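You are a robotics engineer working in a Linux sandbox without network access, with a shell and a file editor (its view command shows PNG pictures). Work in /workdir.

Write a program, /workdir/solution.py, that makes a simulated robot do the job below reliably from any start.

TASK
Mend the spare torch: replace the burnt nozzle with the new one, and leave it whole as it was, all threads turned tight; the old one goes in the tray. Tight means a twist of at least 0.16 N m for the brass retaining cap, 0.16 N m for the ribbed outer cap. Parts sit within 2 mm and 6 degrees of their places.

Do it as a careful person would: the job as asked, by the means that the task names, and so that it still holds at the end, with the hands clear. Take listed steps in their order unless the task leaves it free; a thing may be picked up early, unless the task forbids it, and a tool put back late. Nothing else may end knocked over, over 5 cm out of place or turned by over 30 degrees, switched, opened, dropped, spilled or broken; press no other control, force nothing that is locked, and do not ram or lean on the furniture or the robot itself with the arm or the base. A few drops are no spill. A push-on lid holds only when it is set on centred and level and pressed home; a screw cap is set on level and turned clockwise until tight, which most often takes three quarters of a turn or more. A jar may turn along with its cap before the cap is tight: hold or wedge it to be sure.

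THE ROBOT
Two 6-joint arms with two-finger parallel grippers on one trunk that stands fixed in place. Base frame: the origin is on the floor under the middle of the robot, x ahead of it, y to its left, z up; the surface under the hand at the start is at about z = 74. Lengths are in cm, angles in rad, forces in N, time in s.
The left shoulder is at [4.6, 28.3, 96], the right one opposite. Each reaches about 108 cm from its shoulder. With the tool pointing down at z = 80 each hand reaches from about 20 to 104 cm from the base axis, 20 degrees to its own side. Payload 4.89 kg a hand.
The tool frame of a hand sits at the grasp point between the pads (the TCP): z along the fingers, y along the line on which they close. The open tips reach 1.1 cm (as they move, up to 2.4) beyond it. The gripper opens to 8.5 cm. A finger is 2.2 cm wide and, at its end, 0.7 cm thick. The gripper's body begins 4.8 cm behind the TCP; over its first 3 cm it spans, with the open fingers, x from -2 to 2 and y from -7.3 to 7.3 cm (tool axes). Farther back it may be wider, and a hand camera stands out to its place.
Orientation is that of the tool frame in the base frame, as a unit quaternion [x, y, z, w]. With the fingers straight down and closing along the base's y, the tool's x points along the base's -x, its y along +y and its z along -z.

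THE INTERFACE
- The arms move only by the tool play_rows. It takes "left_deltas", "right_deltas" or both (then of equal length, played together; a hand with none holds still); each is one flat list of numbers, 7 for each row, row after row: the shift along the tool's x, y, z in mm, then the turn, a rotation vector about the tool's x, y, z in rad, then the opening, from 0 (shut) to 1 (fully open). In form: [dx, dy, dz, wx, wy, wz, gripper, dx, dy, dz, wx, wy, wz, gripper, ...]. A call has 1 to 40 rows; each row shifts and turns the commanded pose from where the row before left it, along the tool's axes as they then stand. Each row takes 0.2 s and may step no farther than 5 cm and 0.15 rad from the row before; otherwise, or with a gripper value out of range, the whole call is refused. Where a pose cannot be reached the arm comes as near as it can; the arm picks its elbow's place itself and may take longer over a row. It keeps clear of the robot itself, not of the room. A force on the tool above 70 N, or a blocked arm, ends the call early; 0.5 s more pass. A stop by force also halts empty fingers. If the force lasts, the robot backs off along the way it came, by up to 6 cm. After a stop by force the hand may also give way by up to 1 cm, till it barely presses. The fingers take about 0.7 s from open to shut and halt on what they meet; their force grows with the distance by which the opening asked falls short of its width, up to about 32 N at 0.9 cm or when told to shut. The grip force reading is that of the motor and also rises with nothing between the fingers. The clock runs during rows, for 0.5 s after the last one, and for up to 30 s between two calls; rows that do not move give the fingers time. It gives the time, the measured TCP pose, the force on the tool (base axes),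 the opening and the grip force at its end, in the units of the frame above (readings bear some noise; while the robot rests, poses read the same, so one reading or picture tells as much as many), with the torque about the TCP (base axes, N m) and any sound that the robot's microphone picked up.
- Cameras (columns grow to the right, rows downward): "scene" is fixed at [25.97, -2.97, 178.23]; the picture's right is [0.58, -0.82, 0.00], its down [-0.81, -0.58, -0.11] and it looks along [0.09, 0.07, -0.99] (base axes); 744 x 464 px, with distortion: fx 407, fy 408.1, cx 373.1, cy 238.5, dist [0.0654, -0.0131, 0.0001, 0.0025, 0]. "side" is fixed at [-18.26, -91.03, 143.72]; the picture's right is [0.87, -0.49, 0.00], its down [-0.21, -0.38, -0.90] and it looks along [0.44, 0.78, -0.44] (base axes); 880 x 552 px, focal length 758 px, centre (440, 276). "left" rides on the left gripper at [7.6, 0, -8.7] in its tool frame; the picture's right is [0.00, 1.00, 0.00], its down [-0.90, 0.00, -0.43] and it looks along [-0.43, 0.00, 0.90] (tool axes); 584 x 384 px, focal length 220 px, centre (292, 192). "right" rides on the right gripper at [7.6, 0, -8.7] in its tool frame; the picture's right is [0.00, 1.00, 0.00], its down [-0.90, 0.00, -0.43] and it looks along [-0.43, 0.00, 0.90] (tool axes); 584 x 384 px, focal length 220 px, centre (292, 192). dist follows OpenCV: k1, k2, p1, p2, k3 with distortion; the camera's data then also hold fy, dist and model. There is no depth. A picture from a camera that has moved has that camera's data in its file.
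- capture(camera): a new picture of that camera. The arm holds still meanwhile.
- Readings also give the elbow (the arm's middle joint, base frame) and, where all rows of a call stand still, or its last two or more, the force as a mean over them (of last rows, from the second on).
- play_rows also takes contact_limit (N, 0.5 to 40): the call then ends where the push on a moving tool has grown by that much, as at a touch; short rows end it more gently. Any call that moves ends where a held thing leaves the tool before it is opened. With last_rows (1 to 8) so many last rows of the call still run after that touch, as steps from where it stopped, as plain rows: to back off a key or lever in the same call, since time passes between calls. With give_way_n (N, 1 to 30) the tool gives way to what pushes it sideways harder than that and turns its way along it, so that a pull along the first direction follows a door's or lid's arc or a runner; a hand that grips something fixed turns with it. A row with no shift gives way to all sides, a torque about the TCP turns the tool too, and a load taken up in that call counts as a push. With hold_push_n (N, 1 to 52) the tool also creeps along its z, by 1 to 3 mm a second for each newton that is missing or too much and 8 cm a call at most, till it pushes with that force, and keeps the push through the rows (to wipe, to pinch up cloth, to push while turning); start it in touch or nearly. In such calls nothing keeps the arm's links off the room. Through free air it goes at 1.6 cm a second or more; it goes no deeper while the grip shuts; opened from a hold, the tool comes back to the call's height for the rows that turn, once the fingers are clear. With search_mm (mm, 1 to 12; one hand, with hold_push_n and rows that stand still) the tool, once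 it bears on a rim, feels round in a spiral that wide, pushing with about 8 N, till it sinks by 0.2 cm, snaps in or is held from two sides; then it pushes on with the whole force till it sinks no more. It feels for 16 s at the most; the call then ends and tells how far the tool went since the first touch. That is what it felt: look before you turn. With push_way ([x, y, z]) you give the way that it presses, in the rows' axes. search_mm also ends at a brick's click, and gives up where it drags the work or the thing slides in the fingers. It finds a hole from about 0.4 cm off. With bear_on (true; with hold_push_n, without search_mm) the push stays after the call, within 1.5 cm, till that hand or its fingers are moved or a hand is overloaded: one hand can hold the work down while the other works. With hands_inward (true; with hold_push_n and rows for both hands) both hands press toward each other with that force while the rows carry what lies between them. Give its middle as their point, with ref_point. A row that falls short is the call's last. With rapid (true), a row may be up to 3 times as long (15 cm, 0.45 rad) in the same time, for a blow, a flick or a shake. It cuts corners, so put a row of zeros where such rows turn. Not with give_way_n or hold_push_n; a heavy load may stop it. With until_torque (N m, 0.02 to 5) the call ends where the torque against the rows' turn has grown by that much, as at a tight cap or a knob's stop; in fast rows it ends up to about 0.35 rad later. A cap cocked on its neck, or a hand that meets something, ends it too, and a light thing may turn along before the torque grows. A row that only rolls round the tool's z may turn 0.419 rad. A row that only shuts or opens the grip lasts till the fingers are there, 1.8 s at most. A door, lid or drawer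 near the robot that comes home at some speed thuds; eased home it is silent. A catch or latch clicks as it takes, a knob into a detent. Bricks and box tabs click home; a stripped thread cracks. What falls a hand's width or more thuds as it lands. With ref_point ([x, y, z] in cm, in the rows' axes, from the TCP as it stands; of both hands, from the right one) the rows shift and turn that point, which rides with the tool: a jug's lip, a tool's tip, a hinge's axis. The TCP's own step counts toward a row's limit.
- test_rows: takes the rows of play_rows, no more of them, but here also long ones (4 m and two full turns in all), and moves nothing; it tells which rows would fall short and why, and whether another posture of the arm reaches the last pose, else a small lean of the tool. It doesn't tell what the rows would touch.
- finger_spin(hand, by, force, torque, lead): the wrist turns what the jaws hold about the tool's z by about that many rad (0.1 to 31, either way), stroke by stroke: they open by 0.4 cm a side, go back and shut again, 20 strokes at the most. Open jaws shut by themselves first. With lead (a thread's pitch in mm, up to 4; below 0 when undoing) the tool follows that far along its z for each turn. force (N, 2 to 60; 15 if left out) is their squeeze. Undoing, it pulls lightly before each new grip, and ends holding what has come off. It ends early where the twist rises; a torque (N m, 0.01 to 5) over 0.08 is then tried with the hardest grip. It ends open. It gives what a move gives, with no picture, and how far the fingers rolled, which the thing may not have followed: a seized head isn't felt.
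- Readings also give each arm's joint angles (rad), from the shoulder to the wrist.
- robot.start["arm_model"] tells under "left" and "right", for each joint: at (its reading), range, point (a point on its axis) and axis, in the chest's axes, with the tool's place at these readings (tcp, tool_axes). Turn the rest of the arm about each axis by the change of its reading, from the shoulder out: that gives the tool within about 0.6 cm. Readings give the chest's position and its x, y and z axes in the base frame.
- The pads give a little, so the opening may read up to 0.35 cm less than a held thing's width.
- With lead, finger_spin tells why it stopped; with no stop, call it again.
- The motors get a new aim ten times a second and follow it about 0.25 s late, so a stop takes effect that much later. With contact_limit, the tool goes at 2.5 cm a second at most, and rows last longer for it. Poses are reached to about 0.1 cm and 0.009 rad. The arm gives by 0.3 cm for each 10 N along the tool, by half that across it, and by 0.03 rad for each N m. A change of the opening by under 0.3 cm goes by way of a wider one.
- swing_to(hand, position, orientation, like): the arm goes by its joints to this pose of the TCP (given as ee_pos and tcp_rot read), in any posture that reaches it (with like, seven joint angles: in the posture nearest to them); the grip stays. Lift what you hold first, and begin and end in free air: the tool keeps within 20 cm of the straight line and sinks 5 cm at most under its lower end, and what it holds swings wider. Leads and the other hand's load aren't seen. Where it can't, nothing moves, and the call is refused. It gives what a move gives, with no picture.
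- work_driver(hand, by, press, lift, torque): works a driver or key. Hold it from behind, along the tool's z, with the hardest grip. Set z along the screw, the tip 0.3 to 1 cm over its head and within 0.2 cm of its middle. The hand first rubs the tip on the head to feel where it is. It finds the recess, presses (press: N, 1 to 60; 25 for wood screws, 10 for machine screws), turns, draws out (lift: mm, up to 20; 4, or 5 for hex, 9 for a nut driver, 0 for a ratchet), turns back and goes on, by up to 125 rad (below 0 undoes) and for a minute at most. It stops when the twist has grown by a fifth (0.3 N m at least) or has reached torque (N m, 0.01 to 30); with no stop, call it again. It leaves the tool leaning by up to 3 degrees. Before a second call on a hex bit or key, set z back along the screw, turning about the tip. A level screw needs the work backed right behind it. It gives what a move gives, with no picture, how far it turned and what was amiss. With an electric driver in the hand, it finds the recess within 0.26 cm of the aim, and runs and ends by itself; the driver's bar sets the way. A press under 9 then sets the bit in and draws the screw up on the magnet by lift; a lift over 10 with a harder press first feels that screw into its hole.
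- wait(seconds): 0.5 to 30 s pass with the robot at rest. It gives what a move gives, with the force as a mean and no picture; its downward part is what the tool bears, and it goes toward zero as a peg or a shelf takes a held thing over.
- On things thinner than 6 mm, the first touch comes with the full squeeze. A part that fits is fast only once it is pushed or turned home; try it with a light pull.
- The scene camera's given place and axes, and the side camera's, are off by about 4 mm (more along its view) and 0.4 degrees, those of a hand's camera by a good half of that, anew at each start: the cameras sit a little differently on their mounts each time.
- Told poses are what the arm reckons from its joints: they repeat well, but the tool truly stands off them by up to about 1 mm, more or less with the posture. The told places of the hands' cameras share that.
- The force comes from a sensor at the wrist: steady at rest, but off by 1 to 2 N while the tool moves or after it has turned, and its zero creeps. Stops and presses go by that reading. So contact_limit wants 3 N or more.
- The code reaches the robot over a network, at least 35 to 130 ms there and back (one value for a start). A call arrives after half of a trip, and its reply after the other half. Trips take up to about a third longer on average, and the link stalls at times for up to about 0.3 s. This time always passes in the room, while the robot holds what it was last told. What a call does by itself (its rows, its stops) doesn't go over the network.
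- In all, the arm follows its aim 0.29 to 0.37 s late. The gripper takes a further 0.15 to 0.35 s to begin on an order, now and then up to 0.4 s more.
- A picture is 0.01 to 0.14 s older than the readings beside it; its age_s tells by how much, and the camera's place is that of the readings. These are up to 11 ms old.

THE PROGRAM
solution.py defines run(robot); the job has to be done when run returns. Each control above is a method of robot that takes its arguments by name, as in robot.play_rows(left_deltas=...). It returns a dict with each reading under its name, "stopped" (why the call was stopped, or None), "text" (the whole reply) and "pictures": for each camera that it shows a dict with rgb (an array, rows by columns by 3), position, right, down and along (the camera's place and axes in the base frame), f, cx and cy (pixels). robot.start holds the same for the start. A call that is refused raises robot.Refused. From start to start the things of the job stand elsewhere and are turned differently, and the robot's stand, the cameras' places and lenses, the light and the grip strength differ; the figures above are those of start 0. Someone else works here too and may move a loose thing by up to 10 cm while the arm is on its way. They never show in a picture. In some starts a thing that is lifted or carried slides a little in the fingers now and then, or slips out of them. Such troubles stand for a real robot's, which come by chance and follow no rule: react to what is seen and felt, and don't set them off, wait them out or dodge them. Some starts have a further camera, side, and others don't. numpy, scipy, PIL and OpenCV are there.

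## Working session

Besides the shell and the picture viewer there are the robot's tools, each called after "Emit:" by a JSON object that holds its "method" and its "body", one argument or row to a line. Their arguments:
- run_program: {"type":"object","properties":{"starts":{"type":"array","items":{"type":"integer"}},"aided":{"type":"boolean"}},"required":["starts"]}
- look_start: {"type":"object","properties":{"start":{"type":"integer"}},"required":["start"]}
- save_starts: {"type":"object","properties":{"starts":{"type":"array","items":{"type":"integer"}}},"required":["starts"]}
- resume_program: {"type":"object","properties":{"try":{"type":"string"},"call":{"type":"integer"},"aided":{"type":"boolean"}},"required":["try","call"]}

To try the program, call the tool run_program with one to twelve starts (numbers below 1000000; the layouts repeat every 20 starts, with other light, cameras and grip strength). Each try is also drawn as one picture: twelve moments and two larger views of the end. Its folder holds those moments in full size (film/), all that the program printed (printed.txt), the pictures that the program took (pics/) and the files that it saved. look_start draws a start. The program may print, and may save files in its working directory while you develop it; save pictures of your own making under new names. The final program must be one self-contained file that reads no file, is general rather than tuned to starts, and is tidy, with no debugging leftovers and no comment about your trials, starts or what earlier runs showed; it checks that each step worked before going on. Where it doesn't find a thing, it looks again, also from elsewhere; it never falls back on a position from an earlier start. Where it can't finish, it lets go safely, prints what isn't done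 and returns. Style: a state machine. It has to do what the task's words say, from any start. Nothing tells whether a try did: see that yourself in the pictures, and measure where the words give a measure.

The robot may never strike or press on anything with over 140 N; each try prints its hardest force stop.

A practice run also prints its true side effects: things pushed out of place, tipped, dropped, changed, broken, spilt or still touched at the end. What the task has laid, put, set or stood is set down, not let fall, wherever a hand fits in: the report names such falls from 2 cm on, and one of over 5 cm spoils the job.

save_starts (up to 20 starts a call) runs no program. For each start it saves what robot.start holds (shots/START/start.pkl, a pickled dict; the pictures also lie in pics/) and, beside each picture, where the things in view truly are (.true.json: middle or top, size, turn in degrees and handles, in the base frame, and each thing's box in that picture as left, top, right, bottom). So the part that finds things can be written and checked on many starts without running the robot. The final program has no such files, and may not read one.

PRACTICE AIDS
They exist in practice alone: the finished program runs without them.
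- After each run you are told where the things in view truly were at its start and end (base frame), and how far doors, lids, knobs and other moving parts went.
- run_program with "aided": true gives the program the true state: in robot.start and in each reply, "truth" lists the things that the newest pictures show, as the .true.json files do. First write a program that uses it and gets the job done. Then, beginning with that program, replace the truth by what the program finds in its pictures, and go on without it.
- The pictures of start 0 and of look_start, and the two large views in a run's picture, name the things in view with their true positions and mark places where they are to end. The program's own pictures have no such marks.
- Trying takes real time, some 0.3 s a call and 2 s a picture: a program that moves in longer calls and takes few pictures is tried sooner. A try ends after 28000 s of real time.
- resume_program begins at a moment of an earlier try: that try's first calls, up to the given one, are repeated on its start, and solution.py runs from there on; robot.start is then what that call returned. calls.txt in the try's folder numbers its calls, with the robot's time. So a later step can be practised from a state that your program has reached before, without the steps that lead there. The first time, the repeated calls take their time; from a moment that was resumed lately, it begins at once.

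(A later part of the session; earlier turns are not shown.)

```bash
cd /workdir && grep -ril "swirl" --include=* . 2>/dev/null | head -40; echo ---; grep -n -i "swirl\|ring" solution.py | head -40; echo ---; ls runs/024_start1011 runs/024_start1011/film; ls runs | wc -l
```

```text
./dev/wrap.py
./runs/014_start6/solution.py
./runs/014_start3/solution.py
./runs/016_start3/db.pkl
./runs/016_start3/solution.py
./runs/016_start8/db.pkl
./runs/016_start8/solution.py
./runs/022_start201/db.pkl
./runs/022_start201/solution.py
./runs/020_start110/db.pkl
./runs/020_start110/solution.py
./runs/020_start107/solution.py
./runs/016_start6/db.pkl
./runs/016_start6/solution.py
./runs/016_start4/db.pkl
./runs/016_start4/solution.py
./runs/021_start211/db.pkl
./runs/021_start211/solution.py
./runs/016_start10/db.pkl
./runs/016_start10/solution.py
./runs/008_start0/printed.txt
./runs/014_start1/solution.py
./runs/017_start15/db.pkl
./runs/017_start15/solution.py
./runs/021_start203/db.pkl
./runs/021_start203/solution.py
./runs/021_start202/db.pkl
./runs/021_start202/solution.py
./runs/016_start14/db.pkl
./runs/016_start14/solution.py
./runs/017_start18/db.pkl
./runs/017_start18/solution.py
./runs/021_start209/db.pkl
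./runs/021_start209/solution.py
./runs/021_start214/db.pkl
./runs/021_start214/solution.py
./runs/019_start21/db.pkl
./runs/019_start21/solution.py
./runs/020_start112/db.pkl
./runs/020_start112/solution.py
---
64:    return cv2.getStructuringElement(cv2.MORPH_ELLIPSE, (2 * radius + 1,) * 2)
89:    shape: tuple  # convex pieces, each a run of (radius, height) rings
163:    """Points on the rings of each convex piece of the part."""
253:    ring = np.min([cv2.remap(soft, np.float32(grid + step), None, cv2.INTER_LINEAR) for step in around], 0)
255:    depth = (ring - soft) * coppery * (apart(grid, pixel) < reach * scale)
259:    light, dark, pixel = np.exp(ring[best]), np.exp(soft[best]), grid[best]
472:        rings = ((COLUMN_RADIUS, BASE.height), (COLUMN_RADIUS, 4.5), (2.9, 11.5), (2.3, TORCH_HEIGHT))
474:                         for r, h in rings for k in range(16)])
657:        """The pose that brings the middle of the held, upright part to a place."""
1042:        """Bring the open fingers down around the part on the torch; tell whether they got there."""
1090:            lowering = (bench.table + rest_height(part, tilt) - pose.middle[2]) * UP
1093:                tipped = even.turned(tipping, pose.middle).shifted(lowering)
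1101:                    end = Pose(pose.middle + lowering, tipping @ pose.axis)
---
runs/024_start1011:
calls.txt
film
film.png
pics
printed.txt
solution.py

runs/024_start1011/film:
00_0s.png
01_25s.png
02_63s.png
03_87s.png
04_115s.png
05_144s.png
06_203s.png
07_255s.png
08_317s.png
09_393s.png
10_543s.png
11_613s.png
101
```

View /workdir/runs/024_start1013/film.png

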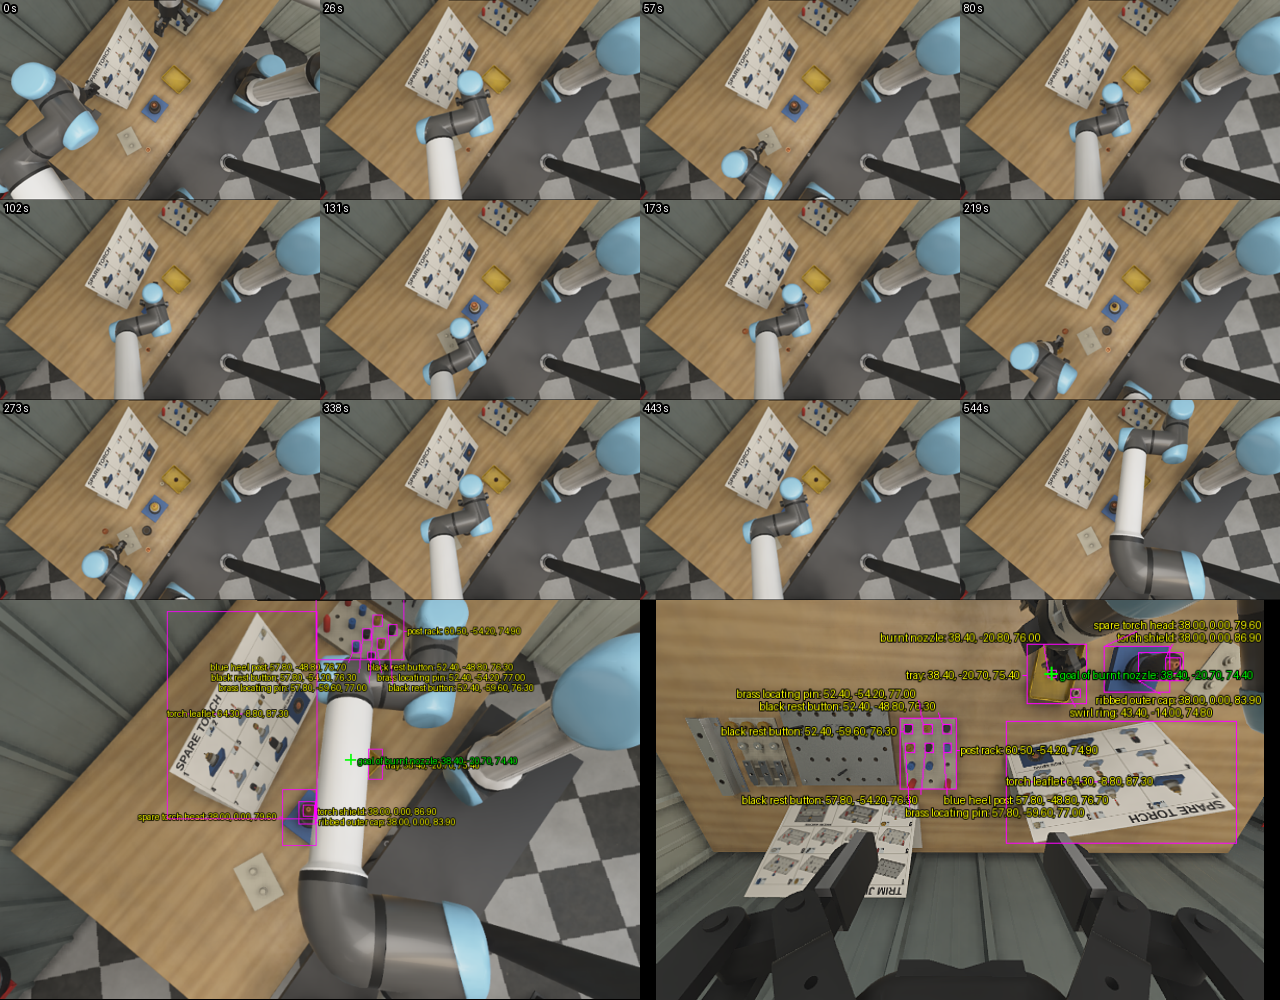

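```bash
cd /workdir && sed -n 1,520p solution.py
```

```text
"""Mend the spare torch: swap its burnt nozzle for the new one and close it up tight.

The left hand does the work, guided by its own camera and by touch; the right one keeps away.
Lengths are in cm and angles in rad, in the base frame unless a comment says otherwise.
"""
from collections import Counter
from dataclasses import dataclass
from enum import Enum, auto
from itertools import islice, product

import cv2
import numpy as np
from scipy.optimize import least_squares, minimize
from scipy.spatial.transform import Rotation

UP = np.array([0.0, 0.0, 1.0])
CELL = 0.4
CELLS = np.dstack(np.meshgrid(np.arange(10, 85, CELL), np.arange(-70, 70, CELL), [0.0], indexing="ij"))


class GiveUp(Exception):
    """The job cannot go on."""


class Dropped(Exception):
    """The part has left the fingers."""


class Blocked(Exception):
    """The arm did not get where it was sent."""


def unit(v):
    return v / np.linalg.norm(v, axis=-1, keepdims=True)


def turn(vector):
    return Rotation.from_rotvec(vector).as_matrix()


def heading(angle):
    return np.array([np.cos(angle), np.sin(angle), 0.0])


def leaning(tilt, angle):
    """The unit vector that leans by tilt from the vertical toward a heading."""
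    return np.cos(tilt) * UP + np.sin(tilt) * heading(angle)


def at(xy, z):
    return np.array([xy[0], xy[1], z], float)


def apart(a, b):
    """Distance in plan view."""
    return np.linalg.norm(np.asarray(a)[..., :2] - np.asarray(b)[..., :2], axis=-1)


def ramp(x, zero, one):
    return np.clip((x - zero) / (one - zero), 0, 1)


def disc(radius):
    return cv2.getStructuringElement(cv2.MORPH_ELLIPSE, (2 * radius + 1,) * 2)


# ---------------------------------------------------------------- what the things look like

# How well a pixel fits each material, from log(R/G), log(G/B) and log(G) relative to the wood.
INKS = {
    "wood": lambda r, y, g: ramp(abs(r), 0.12, 0.06) * ramp(abs(y), 0.16, 0.09) * ramp(g, -0.95, -0.7),
    "blue": lambda r, y, g: ramp(r + y, -0.3, -0.85),
    "yellow": lambda r, y, g: ramp(y, 0.12, 0.32) * ramp(r, 0.2, 0.1),
    "grey": lambda r, y, g: ramp(r + y, -0.08, -0.24) * ramp(r + y, -0.7, -0.5) * ramp(g, -0.7, -0.45),
    "copper": lambda r, y, g: ramp(r - 0.6 * np.clip(y - 0.22, 0, 0.15), 0.02, 0.24),
    "brass": lambda r, y, g: ramp(y + np.clip(-0.4 * g - 0.2, 0, 0.25), 0.05, 0.33) * ramp(r - y, 0.2, 0.05),
    "black": lambda r, y, g: ramp(g, -0.35, -0.95) * ramp(r + y, 0.02, -0.16) * ramp(r + y, -0.9, -0.65),
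    "burnt": lambda r, y, g: np.maximum(ramp(g, -0.4, -0.95) * ramp(r, -0.12, -0.04) * ramp(y, 0.5, 0.2),
                                        0.7 * ramp(r, 0.08, 0.24)),
}
SHINY = ("copper", "brass")


@dataclass(frozen=True)
class Part:
    """A turned part; heights count from its open foot."""
    name: str
    ink: str
    shape: tuple  # convex pieces, each a run of (radius, height) rings
    collar: float  # height of the straight stretch at its foot
    grip: float  # height of the finger tips when it is held from above
    seat: float  # height of its foot over the table in the whole torch
    under: float  # height of the torch with this part off
    lies: float  # its tilt when it rests on its side
    threaded: bool = False

    @property
    def radius(self):
        return self.shape[0][0][0]

    @property
    def width(self):
        return 2 * self.radius

    @property
    def height(self):
        return self.shape[-1][-1][1]


NOZZLE_SHAPE = (((1.2, 0), (1.2, 1.15)), ((1.0, 1.15), (0.8, 2.1), (0.6, 2.7), (0.3, 3.2)))
BURNT = Part("burnt nozzle", "burnt", NOZZLE_SHAPE, 1.15, 0.17, 10.2, 12.6, 1.92)
NOZZLE = Part("new nozzle", "copper", NOZZLE_SHAPE, 1.15, 0.17, 10.2, 12.6, 1.92)
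BRASS = Part("brass retaining cap", "brass", (((2.0, 0), (1.95, 2.1), (1.5, 3.9)), ((1.15, 3.9), (1.1, 4.5))),
             2.1, 0.3, 7.83, 13.4, 1.57, True)
SHIELD = Part("torch shield", "copper", (((1.65, 0), (1.65, 1.05)), ((1.4, 1.05), (0.52, 2.3))),
              1.05, 0.17, 11.73, 13.4, 2.3)
OUTER = Part("ribbed outer cap", "black", (((2.6, 0), (2.58, 4.2), (2.4, 5.3), (2.05, 6.45)),),
             4.2, 1.5, 6.63, 14.03, 1.57, True)
TORCH_HEIGHT = SHIELD.seat + SHIELD.height
COLUMN_RADIUS = 3.2


@dataclass(frozen=True)
class Slab:
    """A flat rectangular thing."""
    name: str
    ink: str
    size: tuple
    height: float
    floor: float  # height of the face that a part may rest on


BASE = Slab("torch", "blue", (10.0, 12.4), 2.4, 2.4)
TRAY = Slab("tray", "yellow", (14.0, 11.0), 2.8, 0.4)
BOARD = Slab("peg board", "grey", (13.0, 9.0), 0.5, 0.5)
LEAFLET_HEIGHT = 27.5
PEG_OFFSET, PEG_RADIUS, PEG_SHOULDER, PEG_HEIGHT = 2.75, 1.15, 1.3, 2.1
UPRIGHT = 0.17  # the tilt up to which a part counts as standing


@dataclass
class Pose:
    """Where a part is: its middle, the direction from foot to tip, and how well the pictures agree."""
    middle: np.ndarray
    axis: np.ndarray
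    match: float = 1.0

    @property
    def tilt(self):
        return float(np.arccos(np.clip(self.axis[2], -1, 1)))

    @property
    def heading(self):
        return float(np.arctan2(self.axis[1], self.axis[0]))

    def across(self):
        """Two unit vectors square to the axis, the second one level."""
        level = heading(self.heading + np.pi / 2)
        return np.array([np.cross(level, self.axis), level])


def surface(part, pose):
    """Points on the rings of each convex piece of the part."""
    angles = np.arange(32) * np.pi / 16
    circle = np.c_[np.cos(angles), np.sin(angles)] @ pose.across()
    return [np.vstack([pose.middle + r * circle + (h - part.height / 2) * pose.axis for r, h in piece])
            for piece in part.shape]


def rest_height(part, tilt):
    """How high the part's middle is over its lowest point."""
    return max(r * abs(np.sin(tilt)) - (h - part.height / 2) * np.cos(tilt) for piece in part.shape for r, h in piece)


# ---------------------------------------------------------------- seeing

class View:
    """A picture of the hand's camera, with its colours taken relative to the bench's wood."""

    def __init__(self, picture, opening, mount, wood=None):
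        self.picture, self.inks = picture, {}
        self.focal = picture["f"]
        self.centre = np.array([picture["cx"], picture["cy"]]) - 0.5
        self.remount(mount)
        red, green, blue = cv2.split(np.log(cv2.GaussianBlur(np.float32(picture["rgb"]), (0, 0), 0.6) + 8))
        tone = np.dstack([red - green, green - blue, green])
        pixels = tone[:200:3, ::3].reshape(-1, 3)
        self.wood = np.median(pixels, 0) if wood is None else wood
        for _ in range(3):
            alike = np.abs(pixels[:, :2] - self.wood[:2]).max(1) < 0.08
            if alike.sum() > 300:
                self.wood = np.median(pixels[alike], 0)
        self.tone = tone - self.wood
        row, column = np.indices(green.shape)
        between_fingers = (np.abs(column - self.centre[0]) < 9.7 * opening - 22) & (row < 315)
        self.sight = np.pad(np.uint8((row < 195 + 2 * opening) | between_fingers)[2:-2, 2:-2], 2)

    def remount(self, mount):
        """Correct the camera's told place by a shift and a turn in its own axes."""
        axes = np.column_stack([self.picture[key] for key in ("right", "down", "along")])
        self.origin = np.asarray(self.picture["position"]) + axes @ mount[:3]
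        self.axes = axes @ turn(mount[3:])

    def project(self, points):
        local = (points - self.origin) @ self.axes
        return local[..., :2] / np.maximum(local[..., 2:], 0.5) * self.focal + self.centre

    def scale(self, point):
        """Pixels per cm at a point."""
        return self.focal / max((point - self.origin) @ self.axes[:, 2], 0.5)

    def hide(self, points):
        """Disregard what lies behind the hull of these points."""
        cv2.fillConvexPoly(self.sight, cv2.convexHull(np.int32(self.project(points))), 0)

    def shows(self, pixels):
        """Which pixels lie inside the picture, clear of the gripper and not hidden."""
        index = np.clip(np.int32(pixels + 0.5), 0, np.array(self.sight.shape[::-1]) - 1)
        return self.sight[index[..., 1], index[..., 0]] > 0

    def ink(self, name):
        if name not in self.inks:
            ink = np.float32(INKS[name](*cv2.split(self.tone)))
            if name in SHINY:  # glare takes the colour from flat faces, so a bright streak beside the ink counts too
                light = np.float32(self.tone @ (0.6, 0, 1))
                streaks = cv2.morphologyEx(np.maximum(light, 0.05), cv2.MORPH_TOPHAT, disc(5))
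                glare = ramp(streaks, 0.1, 0.22) * ramp(cv2.dilate(ink, disc(5)), 0.6, 0.9)
                ink = cv2.morphologyEx(np.maximum(ink, glare), cv2.MORPH_CLOSE, disc(1))
            elif name == "black":  # its sheen looks grey
                filled = cv2.morphologyEx(ink, cv2.MORPH_CLOSE, disc(15))
                ink = np.maximum(ink, np.minimum(filled, 1 - self.ink("wood")))
            self.inks[name] = ink
        return self.inks[name]

    def read(self, name, pixels):
        """An ink at a table of pixels."""
        return cv2.remap(self.ink(name), np.float32(pixels), None, cv2.INTER_LINEAR)

    def sample(self, name, points):
        """An ink at a table of points, and whether each is in sight."""
        pixels = self.project(points)
        shown = self.shows(pixels)
        return self.read(name, pixels) * shown, shown


def find_bore(view, guess, reach):
    """The pixel of the dark bore in the shield's flat tip, within reach of a guess."""
    red = np.float32(view.picture["rgb"][..., 0]) + 10
    pixel, scale = view.project(guess), view.scale(guess)
    soft = cv2.GaussianBlur(np.log(red), (0, 0), 0.12 * scale)
    grid = np.float32(np.dstack(np.meshgrid(np.arange(red.shape[1]), np.arange(red.shape[0]))))
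    around = view.project(guess + 0.42 * np.array([heading(k * np.pi / 4) for k in range(8)])) - pixel
    ring = np.min([cv2.remap(soft, np.float32(grid + step), None, cv2.INTER_LINEAR) for step in around], 0)
    coppery = cv2.GaussianBlur(view.ink("copper"), (0, 0), 0.6 * scale) > 0.2
    depth = (ring - soft) * coppery * (apart(grid, pixel) < reach * scale)
    best = np.unravel_index(depth.argmax(), depth.shape)
    if depth[best] < 0.15:
        return None
    light, dark, pixel = np.exp(ring[best]), np.exp(soft[best]), grid[best]
    for _ in range(3):
        weight = np.clip((light - red) / (light - dark) - 0.15, 0, 0.7) * (apart(grid, pixel) < 0.4 * scale)
        pixel = np.tensordot(weight, grid, 2) / weight.sum()
    return pixel


def fit_mount(sightings, tip, slack):
    """The torch's tip, whose height is known to within slack, and the camera's mounting error."""
    def misses(x):
        for view, _ in sightings:
            view.remount(x[3:])
        pixels = [(view.project(x[:3]) - pixel) / 0.3 for view, pixel in sightings]
        return np.concatenate(pixels + [[(x[2] - tip[2]) / slack], x[3:6] / 0.3, x[6:] / 0.006])

    fit = least_squares(misses, np.r_[tip, np.zeros(6)], loss="soft_l1", f_scale=2.0, x_scale=[1] * 6 + [0.02] * 3)
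    return fit.x[:3], fit.x[3:], 0.3 * np.median(np.abs(fit.fun[:-7]))


def plan_view(views, ink, z):
    """An ink over the bench's cells at height z, a layer for each view, masked where it is out of sight."""
    values, shown = zip(*(view.sample(ink, CELLS + z * UP) for view in views))
    return np.ma.array(values, mask=np.logical_not(shown))


def box_distance(points, place, size):
    """Distance in plan view from the edge of a rectangle at (x, y, z, yaw), negative inside."""
    x, y = points[..., 0] - place[..., 0], points[..., 1] - place[..., 1]
    cos, sin, half = np.cos(place[..., 3]), np.sin(place[..., 3]), np.asarray(size) / 2
    along, across = np.abs(x * cos + y * sin) - half[..., 0], np.abs(y * cos - x * sin) - half[..., 1]
    return np.hypot(np.maximum(along, 0), np.maximum(across, 0)) + np.minimum(np.maximum(along, across), 0)


def slab_match(views, slab, place, gap):
    """Ink just inside less ink just outside the slab's outline; place is (x, y, top, yaw)."""
    along = np.linspace(-0.8, 0.8, 20)
    edges, normals = [], []
    for k in range(4):
        normal, tangent = heading(place[3] + k * np.pi / 2), heading(place[3] + (k + 1) * np.pi / 2)
        edges.append(place[:3] + normal * slab.size[k % 2] / 2 + np.outer(along, tangent) * slab.size[1 - k % 2] / 2)
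        normals.append([normal])
    edges, normals = np.array(edges), np.array(normals)
    total = count = 0
    for view, share in product(views, (0.4, 1.0)):
        wall_in_sight = ((view.origin - edges) * normals).sum(-1, keepdims=True) > 0
        rim = edges - wall_in_sight * slab.height * UP
        inner, inner_shown = view.sample(slab.ink, rim - normals * gap * share)
        outer, outer_shown = view.sample(slab.ink, rim + normals * gap * share)
        shown = inner_shown & outer_shown
        total, count = total + (inner - outer) * shown, count + shown
    return np.mean(total / np.maximum(count, 1))


def find_slab(views, slab, table):
    """The slab's place as (x, y, top, yaw), or None if the views don't show it."""
    top = table + slab.height
    ink = np.float32(plan_view(views, slab.ink, top).mean(0).filled(0))
    patch, trials = CELLS[:57, :57] - CELLS[28, 28], []
    for yaw in np.arange(18) * np.pi / 18:
        edge = box_distance(patch, np.array([0, 0, 0, yaw]), slab.size)
        score = cv2.filter2D(ink, -1, np.float32(-np.sign(edge) * (np.abs(edge) < 1.4)))
        trials.append((score.max(), *CELLS.reshape(-1, 3)[score.argmax(), :2], top, yaw))
    place = np.array(max(trials)[1:])

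    def moved(x):
        return place + [x[0], x[1], 0, x[2] / 6]

    for gap in (1.2, 0.5, 0.2):
        simplex = np.vstack([np.zeros(3), gap * np.eye(3)])
        place = moved(minimize(lambda x: -slab_match(views, slab, moved(x), gap), np.zeros(3), method="Nelder-Mead",
                               options={"initial_simplex": simplex, "xatol": gap / 50, "fatol": 1e-3}).x)
    return place if slab_match(views, slab, place, 0.9) > 0.55 else None


def outline(view, part, pose):
    """Points along the part's silhouette, and the outward normals of their pixels."""
    points, normals, hulls = [], [], []
    for piece in surface(part, pose):
        corners = piece[cv2.convexHull(np.float32(view.project(piece)), returnPoints=False)[:, 0]]
        pixels = view.project(corners)
        sides = np.roll(pixels, -1, 0) - pixels
        lengths = np.linalg.norm(sides, axis=1) + 1e-9
        outward = np.c_[sides[:, 1], -sides[:, 0]] / lengths[:, None]
        run = np.r_[0, np.cumsum(lengths)]
        where = np.interp(np.linspace(0, run[-1], 48, endpoint=False), run, np.arange(len(run)))
        side = where.astype(int)
        points.append(corners[side] + (where - side)[:, None] * (np.roll(corners, -1, 0) - corners)[side])
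        normals.append(outward[side])
        hulls.append((outward, (outward * pixels).sum(1)))
    points, normals = np.vstack(points), np.vstack(normals)
    pixels = view.project(points)
    keep = view.shows(pixels)
    for outward, offsets in hulls:
        keep &= (pixels @ outward.T - offsets).max(1) > -0.05
    return points[keep], normals[keep]


def silhouette_match(views, part, pose):
    """Overlap (0 to 1) of the part's silhouette with its ink, over the views that show it."""
    overlaps = []
    for view in views:
        middle, scale = view.project(pose.middle), view.scale(pose.middle)
        if not view.shows(middle):
            continue
        step = (part.height + part.width) * scale / 64
        mask = np.zeros((96, 96), np.uint8)
        for piece in surface(part, pose):
            corners = cv2.convexHull(np.float32((view.project(piece) - middle) / step + 48))
            cv2.fillConvexPoly(mask, np.int32(corners * 16), 1, shift=4)
        pixels = middle + step * (np.dstack(np.meshgrid(np.arange(96), np.arange(96))) - 48)
        near = (cv2.distanceTransform(1 - mask, cv2.DIST_L2, 3) < 10) & view.shows(pixels)
        ink = ramp(view.read(part.ink, pixels)[near], 0.25, 0.6)
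        masks = (mask[near], cv2.erode(mask, disc(1))[near])  # blur may eat into the ink's edge
        overlaps.append(max((ink * mask).sum() / np.maximum(ink, mask).sum() for mask in masks))
    if len(overlaps) < min(2, len(views)):
        return 0.0
    return float(np.average(overlaps, weights=np.square(overlaps) + 1e-6))


def refine(views, part, pose, free, reaches):
    """Pull the silhouette onto the ink's edges; free counts the open ones of x, y, z, heading and tilt."""
    steps = np.linspace(-1, 1, 25)
    for reach in reaches:
        rows, gaps, weights = [], [], []
        across = pose.across()
        for view in views:
            points, normals = outline(view, part, pose)
            if len(points) < 10:
                continue
            pixels = view.project(points)
            offsets = steps * max(reach * view.scale(pose.middle), 2.0)
            line = pixels[:, None] + offsets[:, None] * normals[:, None]
            fall = sum(np.sign(d) / 2 * view.read(part.ink, line - d * normals[:, None])
                       for d in (-1.8, -0.8, 0.8, 1.8))
            peak = (fall * (1 - 0.3 * steps ** 2)).argmax(1)
            height = fall[np.arange(len(peak)), peak]
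            crest = np.clip(fall - 0.7 * height[:, None], 1e-9, None) * (np.abs(offsets - offsets[peak, None]) < 2)
            gaps.append((crest * offsets).sum(1) / crest.sum(1))
            weights.append(ramp(height, 0.15, 0.6) / (1 + (gaps[-1] / (0.4 * offsets[-1])) ** 2))
            motions = list(np.eye(3)) + [np.cross(axis, points - pose.middle) for axis in across]
            slopes = [((view.project(points + 0.01 * m) - pixels) * normals).sum(1) / 0.01 for m in motions[:free]]
            rows.append(np.column_stack(slopes + [np.ones(len(points))]))  # the last one takes up the edge's blur
        if not rows:
            break
        rows, gaps, weights = np.vstack(rows), np.concatenate(gaps), np.concatenate(weights)
        damping = np.diag([20.0] * free + [0.1 * weights.sum() + 1])
        change = np.zeros(5)
        change[:free] = np.linalg.solve(rows.T * weights @ rows + damping, rows.T @ (weights * gaps))[:free]
        pose = Pose(pose.middle + change[:3], turn(change[3:] @ across) @ pose.axis)
    return Pose(pose.middle, pose.axis, silhouette_match(views, part, pose))


def fit_part(views, part, guess, levels):
    """The pose of a part near a guess of its middle, whichever way up it is; one that is at rest is preferred."""
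    guess = at(guess, levels(guess).max() + part.height / 2)
    middle = refine(views, part, Pose(guess, UP), 3, (1.2, 1.0, 0.8)).middle
    axes = [UP, -UP] + [leaning(tilt, k * np.pi / 6) for tilt in {0.7, 1.2, part.lies, 2.3} for k in range(12)]
    trials = [refine(views, part, Pose(middle, axis), 3, (0.8,)) for axis in axes]
    trials = trials[:2] + sorted(trials[2:], key=lambda pose: -pose.match)[:7]
    fits = []
    for trial in trials:
        pose = refine(views, part, trial, 5, (0.7, 0.6, 0.5, 0.4, 0.3, 0.3, 0.25, 0.25))
        stable = min((0, part.lies, np.pi), key=lambda tilt: abs(tilt - pose.tilt))
        for tilt, bonus in [(stable, 0.02 * (stable == 0))] + [(pose.tilt, -0.03)] * (pose.tilt > UPRIGHT):
            heights = levels(pose.middle) + rest_height(part, tilt)
            height = heights[np.abs(heights - pose.middle[2]).argmin()]
            if tilt != stable and pose.middle[2] > height + 0.3:  # it hangs on something
                height = pose.middle[2]
            fit = refine(views, part, Pose(at(pose.middle, height), leaning(tilt, pose.heading)), 2, (0.4, 0.3, 0.25))
            fits.append((fit.match + bonus, fit))
    return max(fits, key=lambda fit: fit[0])[1]


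# ---------------------------------------------------------------- the bench

def distance_map(mask):
    """For each cell, how far it is to the nearest one outside the mask."""
    return CELL * cv2.distanceTransform(np.uint8(mask), cv2.DIST_L2, 5)


def peaks(score, least, spacing):
    """The cells where a score peaks, best first."""
    while score.max() > least:
        cell = CELLS.reshape(-1, 3)[score.argmax()]
        yield cell
        score = np.where(apart(CELLS, cell) < spacing, least, score)


def look_up(cells, points):
    index = np.clip(np.int32((points - CELLS[0, 0])[:, :2] / CELL + 0.5), 0, np.array(cells.shape) - 1)
    return cells[index[:, 0], index[:, 1]]


class Bench:
    """What is known about the bench top and the things on it."""

    def __init__(self):
        self.table = 74.0
        self.slabs, self.parts, self.clutter = {}, {}, []
        self.eccentricity = np.zeros(2)  # of the torch's axis from the middle of its base
        self.inland = np.zeros(CELLS.shape[:2])  # how far each cell lies within the free bench top
        self.open_air = np.full(CELLS.shape[:2], np.inf)  # how far it is from the big strange things

    @property
    def axis(self):
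        return self.slabs[BASE][:2] + self.eccentricity

    def seated(self, part, lift=0.0):
        """The middle of a part on the torch, raised by lift from its seat."""
        return at(self.axis, self.table + part.seat + part.height / 2 + lift)

    def column(self):
        """Points around the upright body of the torch."""
        rings = ((COLUMN_RADIUS, BASE.height), (COLUMN_RADIUS, 4.5), (2.9, 11.5), (2.3, TORCH_HEIGHT))
        return np.array([at(self.axis, self.table + h) + r * heading(k * np.pi / 8)
                         for r, h in rings for k in range(16)])

    def pegs(self):
        if BOARD not in self.slabs:
            return []
        place = self.slabs[BOARD]
        return [at(place, self.table + PEG_HEIGHT) + side * PEG_OFFSET * heading(place[3]) for side in (-1, 1)]

    def levels(self, point):
        """The heights that a part with its middle over a point may rest on."""
        outside = {slab: box_distance(point, place, slab.size) for slab, place in self.slabs.items()}
        levels = [slab.floor for slab in outside if outside[slab] < 0.5] + [0] * int(min(outside.values()) > -1)
        return self.table + np.array(levels + [PEG_SHOULDER for peg in self.pegs() if apart(peg, point) < 1])

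    def locate(self, views, slab):
        """Update a slab's place; tell whether the views show it."""
        place = find_slab(views, slab, self.table)
        if place is not None:
            self.slabs[slab] = place
        return place is not None

    def map_out(self, views):
        """Find the bench top, and the big strange things on it that the hand has to keep away from."""
        wood = (plan_view(views, "wood", self.table).max(0).filled(0) > 0.5) | (self.inland > 0)
        for slab, place in self.slabs.items():
            wood |= box_distance(CELLS, place, slab.size) < 1.0
        wood = cv2.morphologyEx(np.uint8(wood), cv2.MORPH_OPEN, np.ones((7, 7)))
        wood = cv2.morphologyEx(np.pad(wood, 21), cv2.MORPH_CLOSE, np.ones((21, 21)))[21:-21, 21:-21] > 0
        strange = ~wood & (np.cumsum(wood, 0) > 0)
        self.inland = distance_map(np.pad(wood[1:-1, 1:-1], 1))
        self.open_air = distance_map(~strange) - distance_map(strange)

    def blocks(self, without):
        """The known things as upright blocks, one a row: x, y, top, yaw, length, width, rounding."""
        blocks = [(*self.axis, self.table + TORCH_HEIGHT, 0, 0, 0, COLUMN_RADIUS), (*self.slabs[BASE], *BASE.size, 0)]
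        if TRAY in self.slabs:
            place = self.slabs[TRAY]
            for k in range(4):
                yaw = place[3] + k * np.pi / 2
                wall = place[:3] + heading(yaw) * (TRAY.size[k % 2] / 2 - 0.15)
                blocks.append((*wall, yaw, 0, TRAY.size[1 - k % 2], 0.2))
        if BOARD in self.slabs:
            blocks += [(*self.slabs[BOARD], *BOARD.size, 0)] + [(*peg, 0, 0, 0, PEG_RADIUS) for peg in self.pegs()]
        for part, pose in self.parts.items():
            if part is not without:
                top = pose.middle + rest_height(part, np.pi - pose.tilt) * UP
                blocks.append((*top, pose.heading, part.height * np.sin(pose.tilt), 0, part.radius))
```

```bash
cd /workdir && cat dev/wrap.py dev/build.sh dev/ed.py dev/a.sh dev/b.sh; ls dev src; grep -i swirl runs/008_start0/printed.txt | head -5 | cut -c1-600
```

```text
# ======================= dev wrapper (never in the final file)
import pickle, time, traceback, functools
np.set_printoptions(precision=2, suppress=True, linewidth=220)
_run = run
_DB, _TR, _J = [], {}, []
_PN = [p.name for p in (BURNT, NOZZLE, BRASS, SHIELD, OUTER)]
STOP_AT = globals().get('STOP_AT')
class _Stop(Exception): pass
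class _Robot:
    def __init__(s, r):
        s.r, s.start, s.Refused, s.o, s.n = r, r.start, r.Refused, r.start, 0; s.ut(r.start)
    def ut(s, o):
        s.n += 1
        for t in o.get('truth', []):
            old = _TR.get(t['name']); held = _J and _J[0].part and _J[0].part.name == t['name']
            if old and 'centre' in t and (t['name'] in _PN or t['name'] in ('tray', 'nozzle peg board', 'spare torch head', 'swirl ring', 'torch electrode', 'torch leaflet')):
                d = np.linalg.norm(np.subtract(t['centre'], old['centre']))
                if d > 0.25 and not (held and _J[0].hand.load): print('      !! moved', t['name'], old['centre'], '->', t['centre'], 'tilt', t['tilt'])
            _TR[t['name']] = t
    def play_rows(s, **k):
        o = s.r.play_rows(**k); s.ut(o); s.o = o
        live = {t['name']: t for t in o.get('truth', [])}; x = ''
        R = Rotation.from_quat(o['left_tcp_rot']).as_matrix()
        if _J and _J[0].part and _J[0].part.name in live:
            t = live[_J[0].part.name]; x = f"part {np.array(t['centre'])} t{t['tilt']}"
            if _J[0].hand.load: x += f" inhand {(np.array(t['centre']) - o['left_ee_pos']) @ R - _J[0].hand.offset}"
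        opt = {a[:3]: b for a, b in k.items() if 'deltas' not in a}
        snd = [(a, b) for a, b in o.items() if not a.startswith(('left_', 'right_', 'chest', 'left joints', 'right joints')) and b and a not in ('t', 'text', 'truth', 'pictures', 'stopped')]
        print(f"        .{s.n-1} t{o['t']} n{len(k.get('left_deltas', []))//7} {opt or ''} p{np.array(o['left_ee_pos'])} b{-R[:2,2]} q7 {o['left_joint angles'][6]:.2f} op {o['left_opening']} F{np.array(o['left_ft_force'])} Mz {o['left_moment'][2]} {x} {'STOP ' + o['stopped'][11:75] if o['stopped'] else ''} {snd or ''}", flush=True)
        return o
    def test_rows(s, **k):
        o = s.r.test_rows(**k); s.ut(o)
        if 'fall short' in o['text']: print('      test', o['text'][:130])
        return o
    def capture(s, **k):
        o = s.r.capture(**k); s.ut(o); j = _J[0]
        _DB.append(dict(tag=f"{j.state_name} {j.part.name if j.part else ''}", pic=o['pictures']['left'], p=j.hand.now.position, R=j.hand.now.axes, open=j.hand.opening, mount=j.mount, wood=j.wood, truth=dict(_TR), slabs={a.name: b for a, b in j.bench.slabs.items()}, table=j.bench.table, load=j.hand.load and j.hand.load.name, offset=j.hand.offset))
        print(f'        .{s.n-1} pic {len(_DB)-1}')
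        return o
def _state(name):
    f = getattr(Job, name)
    @functools.wraps(f)
    def g(self):
        if not _J: _J.append(self)
        self.state_name = name
        if name == 'next_step' and self.step == STOP_AT: raise _Stop
        if name != 'next_step': print(f"== {name} [{self.part.name if self.part else ''}] t={self.robot.o['t']} call {self.robot.n-1}", flush=True)
        return f(self)
    setattr(Job, name, g)
for _s in State:
    if _s is not State.DONE: _state(_s.name.lower())
def _true(n):
    t = _TR.get(n); return f"true {np.array(t['centre'])} t{t['tilt']}" if t else ''
def _ps(p): return p and f"{p.middle} tilt {np.degrees(p.tilt):.0f} head {np.degrees(p.heading):.0f} match {p.match:.2f}"
def _spy(owner, name, text):
    f = owner[name] if isinstance(owner, dict) else getattr(owner, name)
    def g(*a, **k):
        r = f(*a, **k); print('   ', name, text(r, *a, **k), flush=True); return r
    owner.__setitem__(name, g) if isinstance(owner, dict) else setattr(owner, name, g)
_spy(globals(), 'fit_part', lambda r, v, p, *a: f"{p.name}: {_ps(r)} | {_true(p.name)}")
_spy(globals(), 'fit_mount', lambda r, s, *a: f"n={len(s)} tip {r[0]} mount {r[1][:3]} {r[1][3:]*100} err {r[2]:.2f}")
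_spy(globals(), 'find_slab', lambda r, v, s, t: f"{s.name} n={len(v)} {r} {r is not None and round(float(slab_match(v, s, r, 0.9)), 2)}")
_spy(Job, 'feel_tip', lambda r, s, e, m: f"{r:.2f} excess {r-e:.2f}")
_spy(Job, 'look_again', lambda r, s, p, **k: f"{_ps(r)} shift {r and r.middle - p.middle} | {_true(s.part.name)}")
_spy(Bench, 'is_bare', lambda r, s, v, p: f"{p} {r}")
def run(robot):
    try:
        _run(_Robot(robot))
    except _Stop:
        print('dev stop')
    except Exception:
        print('CRASH', traceback.format_exc())
    finally:
        pickle.dump(_DB, open('db.pkl', 'wb'))
        print('END', {n: (t['centre'], t['tilt']) for n, t in _TR.items() if n in _PN})
        print(' ' * 3000)
_spy(Job, 'plan_turnover', lambda r, s, p: f"merit {r[0].merit:.1f} span {r[0].span:.1f}/{r[0].opening:.1f} lean {r[0].grip.back[:2]} room {s.room(r[0].grip, r[0].span, r[0].opening):.2f} -> {r[2].middle[:2]} tilt {np.degrees(r[2].tilt):.0f} head {np.degrees(r[2].heading):.0f} lean {r[1].back[:2]}")
#!/bin/bash
# build.sh final | dev [extra python line]
cd /workdir
cat src/p1.py src/p2.py src/p3.py src/p4.py > solution.py
if [ "$1" != final ]; then echo "$2" >> solution.py; cat dev/wrap.py >> solution.py; [ -n "$3" ] && cat $3 >> solution.py; fi
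python -c "import ast;ast.parse(open('solution.py').read())" && wc -l solution.py
class F:
    def __init__(s,k): s.f=f'/workdir/src/p{k}.py'; s.p=open(s.f).read()
    def sub(s,a,b):
        assert s.p.count(a)==1,(s.p.count(a),a); s.p=s.p.replace(a,b); return s
    def cut(s,a,b,new):
        assert s.p.count(a)==1,(s.p.count(a),a)
        i=s.p.index(a); j=s.p.index(b,i) if b else len(s.p); s.p=s.p[:i]+new+s.p[j:]; return s
    def __enter__(s): return s
    def __exit__(s,e,*a):
        if e is None: open(s.f,'w').write(s.p)
#!/bin/bash
# anomalies only
for r in "$@"; do echo "--- $r: $(grep '^==' runs/$r/printed.txt | awk '{printf "%s ", $2}' | sed 's/survey measure_torch //; s/take_off put_aside/T/g; s/find pick_up put_on settle/S/g; s/find pick_up put_on tighten/C/g; s/take_off put_in_tray find/B/')"; grep "^The\|^CHAOS\|^A move\|^Stopped\|^Could\|CRASH\|!! moved\|Error\|look_again None" runs/$r/printed.txt | grep -v "has its new" | sed 's/ \+/ /g; s/turns and a twist of//' | cut -c1-150; echo "   tips $(grep feel_tip runs/$r/printed.txt | awk '{printf "%s ", $4}')"; done
#!/bin/bash
# drop episodes
for r in "$@"; do echo "--- $r"; awk '/^CHAOS/{printf "\n%s :", $0; on=1; next} /^== /{if(on) printf " %s", substr($2,1,7); if($2=="take_off"||$2=="tighten")on=0} /^Stopped|^A move|^Could|CRASH|Error/{printf "\n  %s", $0} /is not in the fingers/{if(on!=1){printf "\n  SLIP %s %s:",$2,$3}; on=2} END{print ""}' runs/$r/printed.txt | sed 's/ \+/ /g; s/CHAOS //; s/\[ /[/g; s/ \]/]/g; s/ recover//; s/ribbed outer cap/outer/; s/brass retaining cap/brass/; s/torch shield/shield/; s/ nozzle//; s/\.\([0-9]\)[0-9]/.\1/g; /^$/d' | cut -c1-210; done
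dev:
a.sh
a1.py
b.sh
base.py
build.sh
c.sh
c1.py
c2.py
chaos.py
chaos2.py
dbm.py
e1.py
e2.py
e3.py
e4.py
e5.py
ed.py
hist.py
lib.py
logp.py
mont.py
rel.py
s.sh
seat.py
slips.py
strip.py
t1.py
t2.py
t3.py
t4.py
t5.py
t6.py
t7.py
t8.py
t9.py
wrap.py

src:
p1.py
p2.py
p3.py
p4.py
      swirl ring [38.0, 0.0, 84.1] [2.1, 2.1, 1.7] yaw -90.0 tilt 0 [83.2, 84.9]
      swirl ring [38.0, 0.0, 84.1] [2.1, 2.1, 1.7] yaw -90.0 tilt 0 [83.2, 84.9]
      swirl ring [38.0, 0.0, 84.1] [2.1, 2.1, 1.7] yaw -90.0 tilt 0 [83.2, 84.9]
      swirl ring [38.0, 0.0, 84.1] [2.1, 2.1, 1.7] yaw -90.0 tilt 0 [83.2, 84.9]
```

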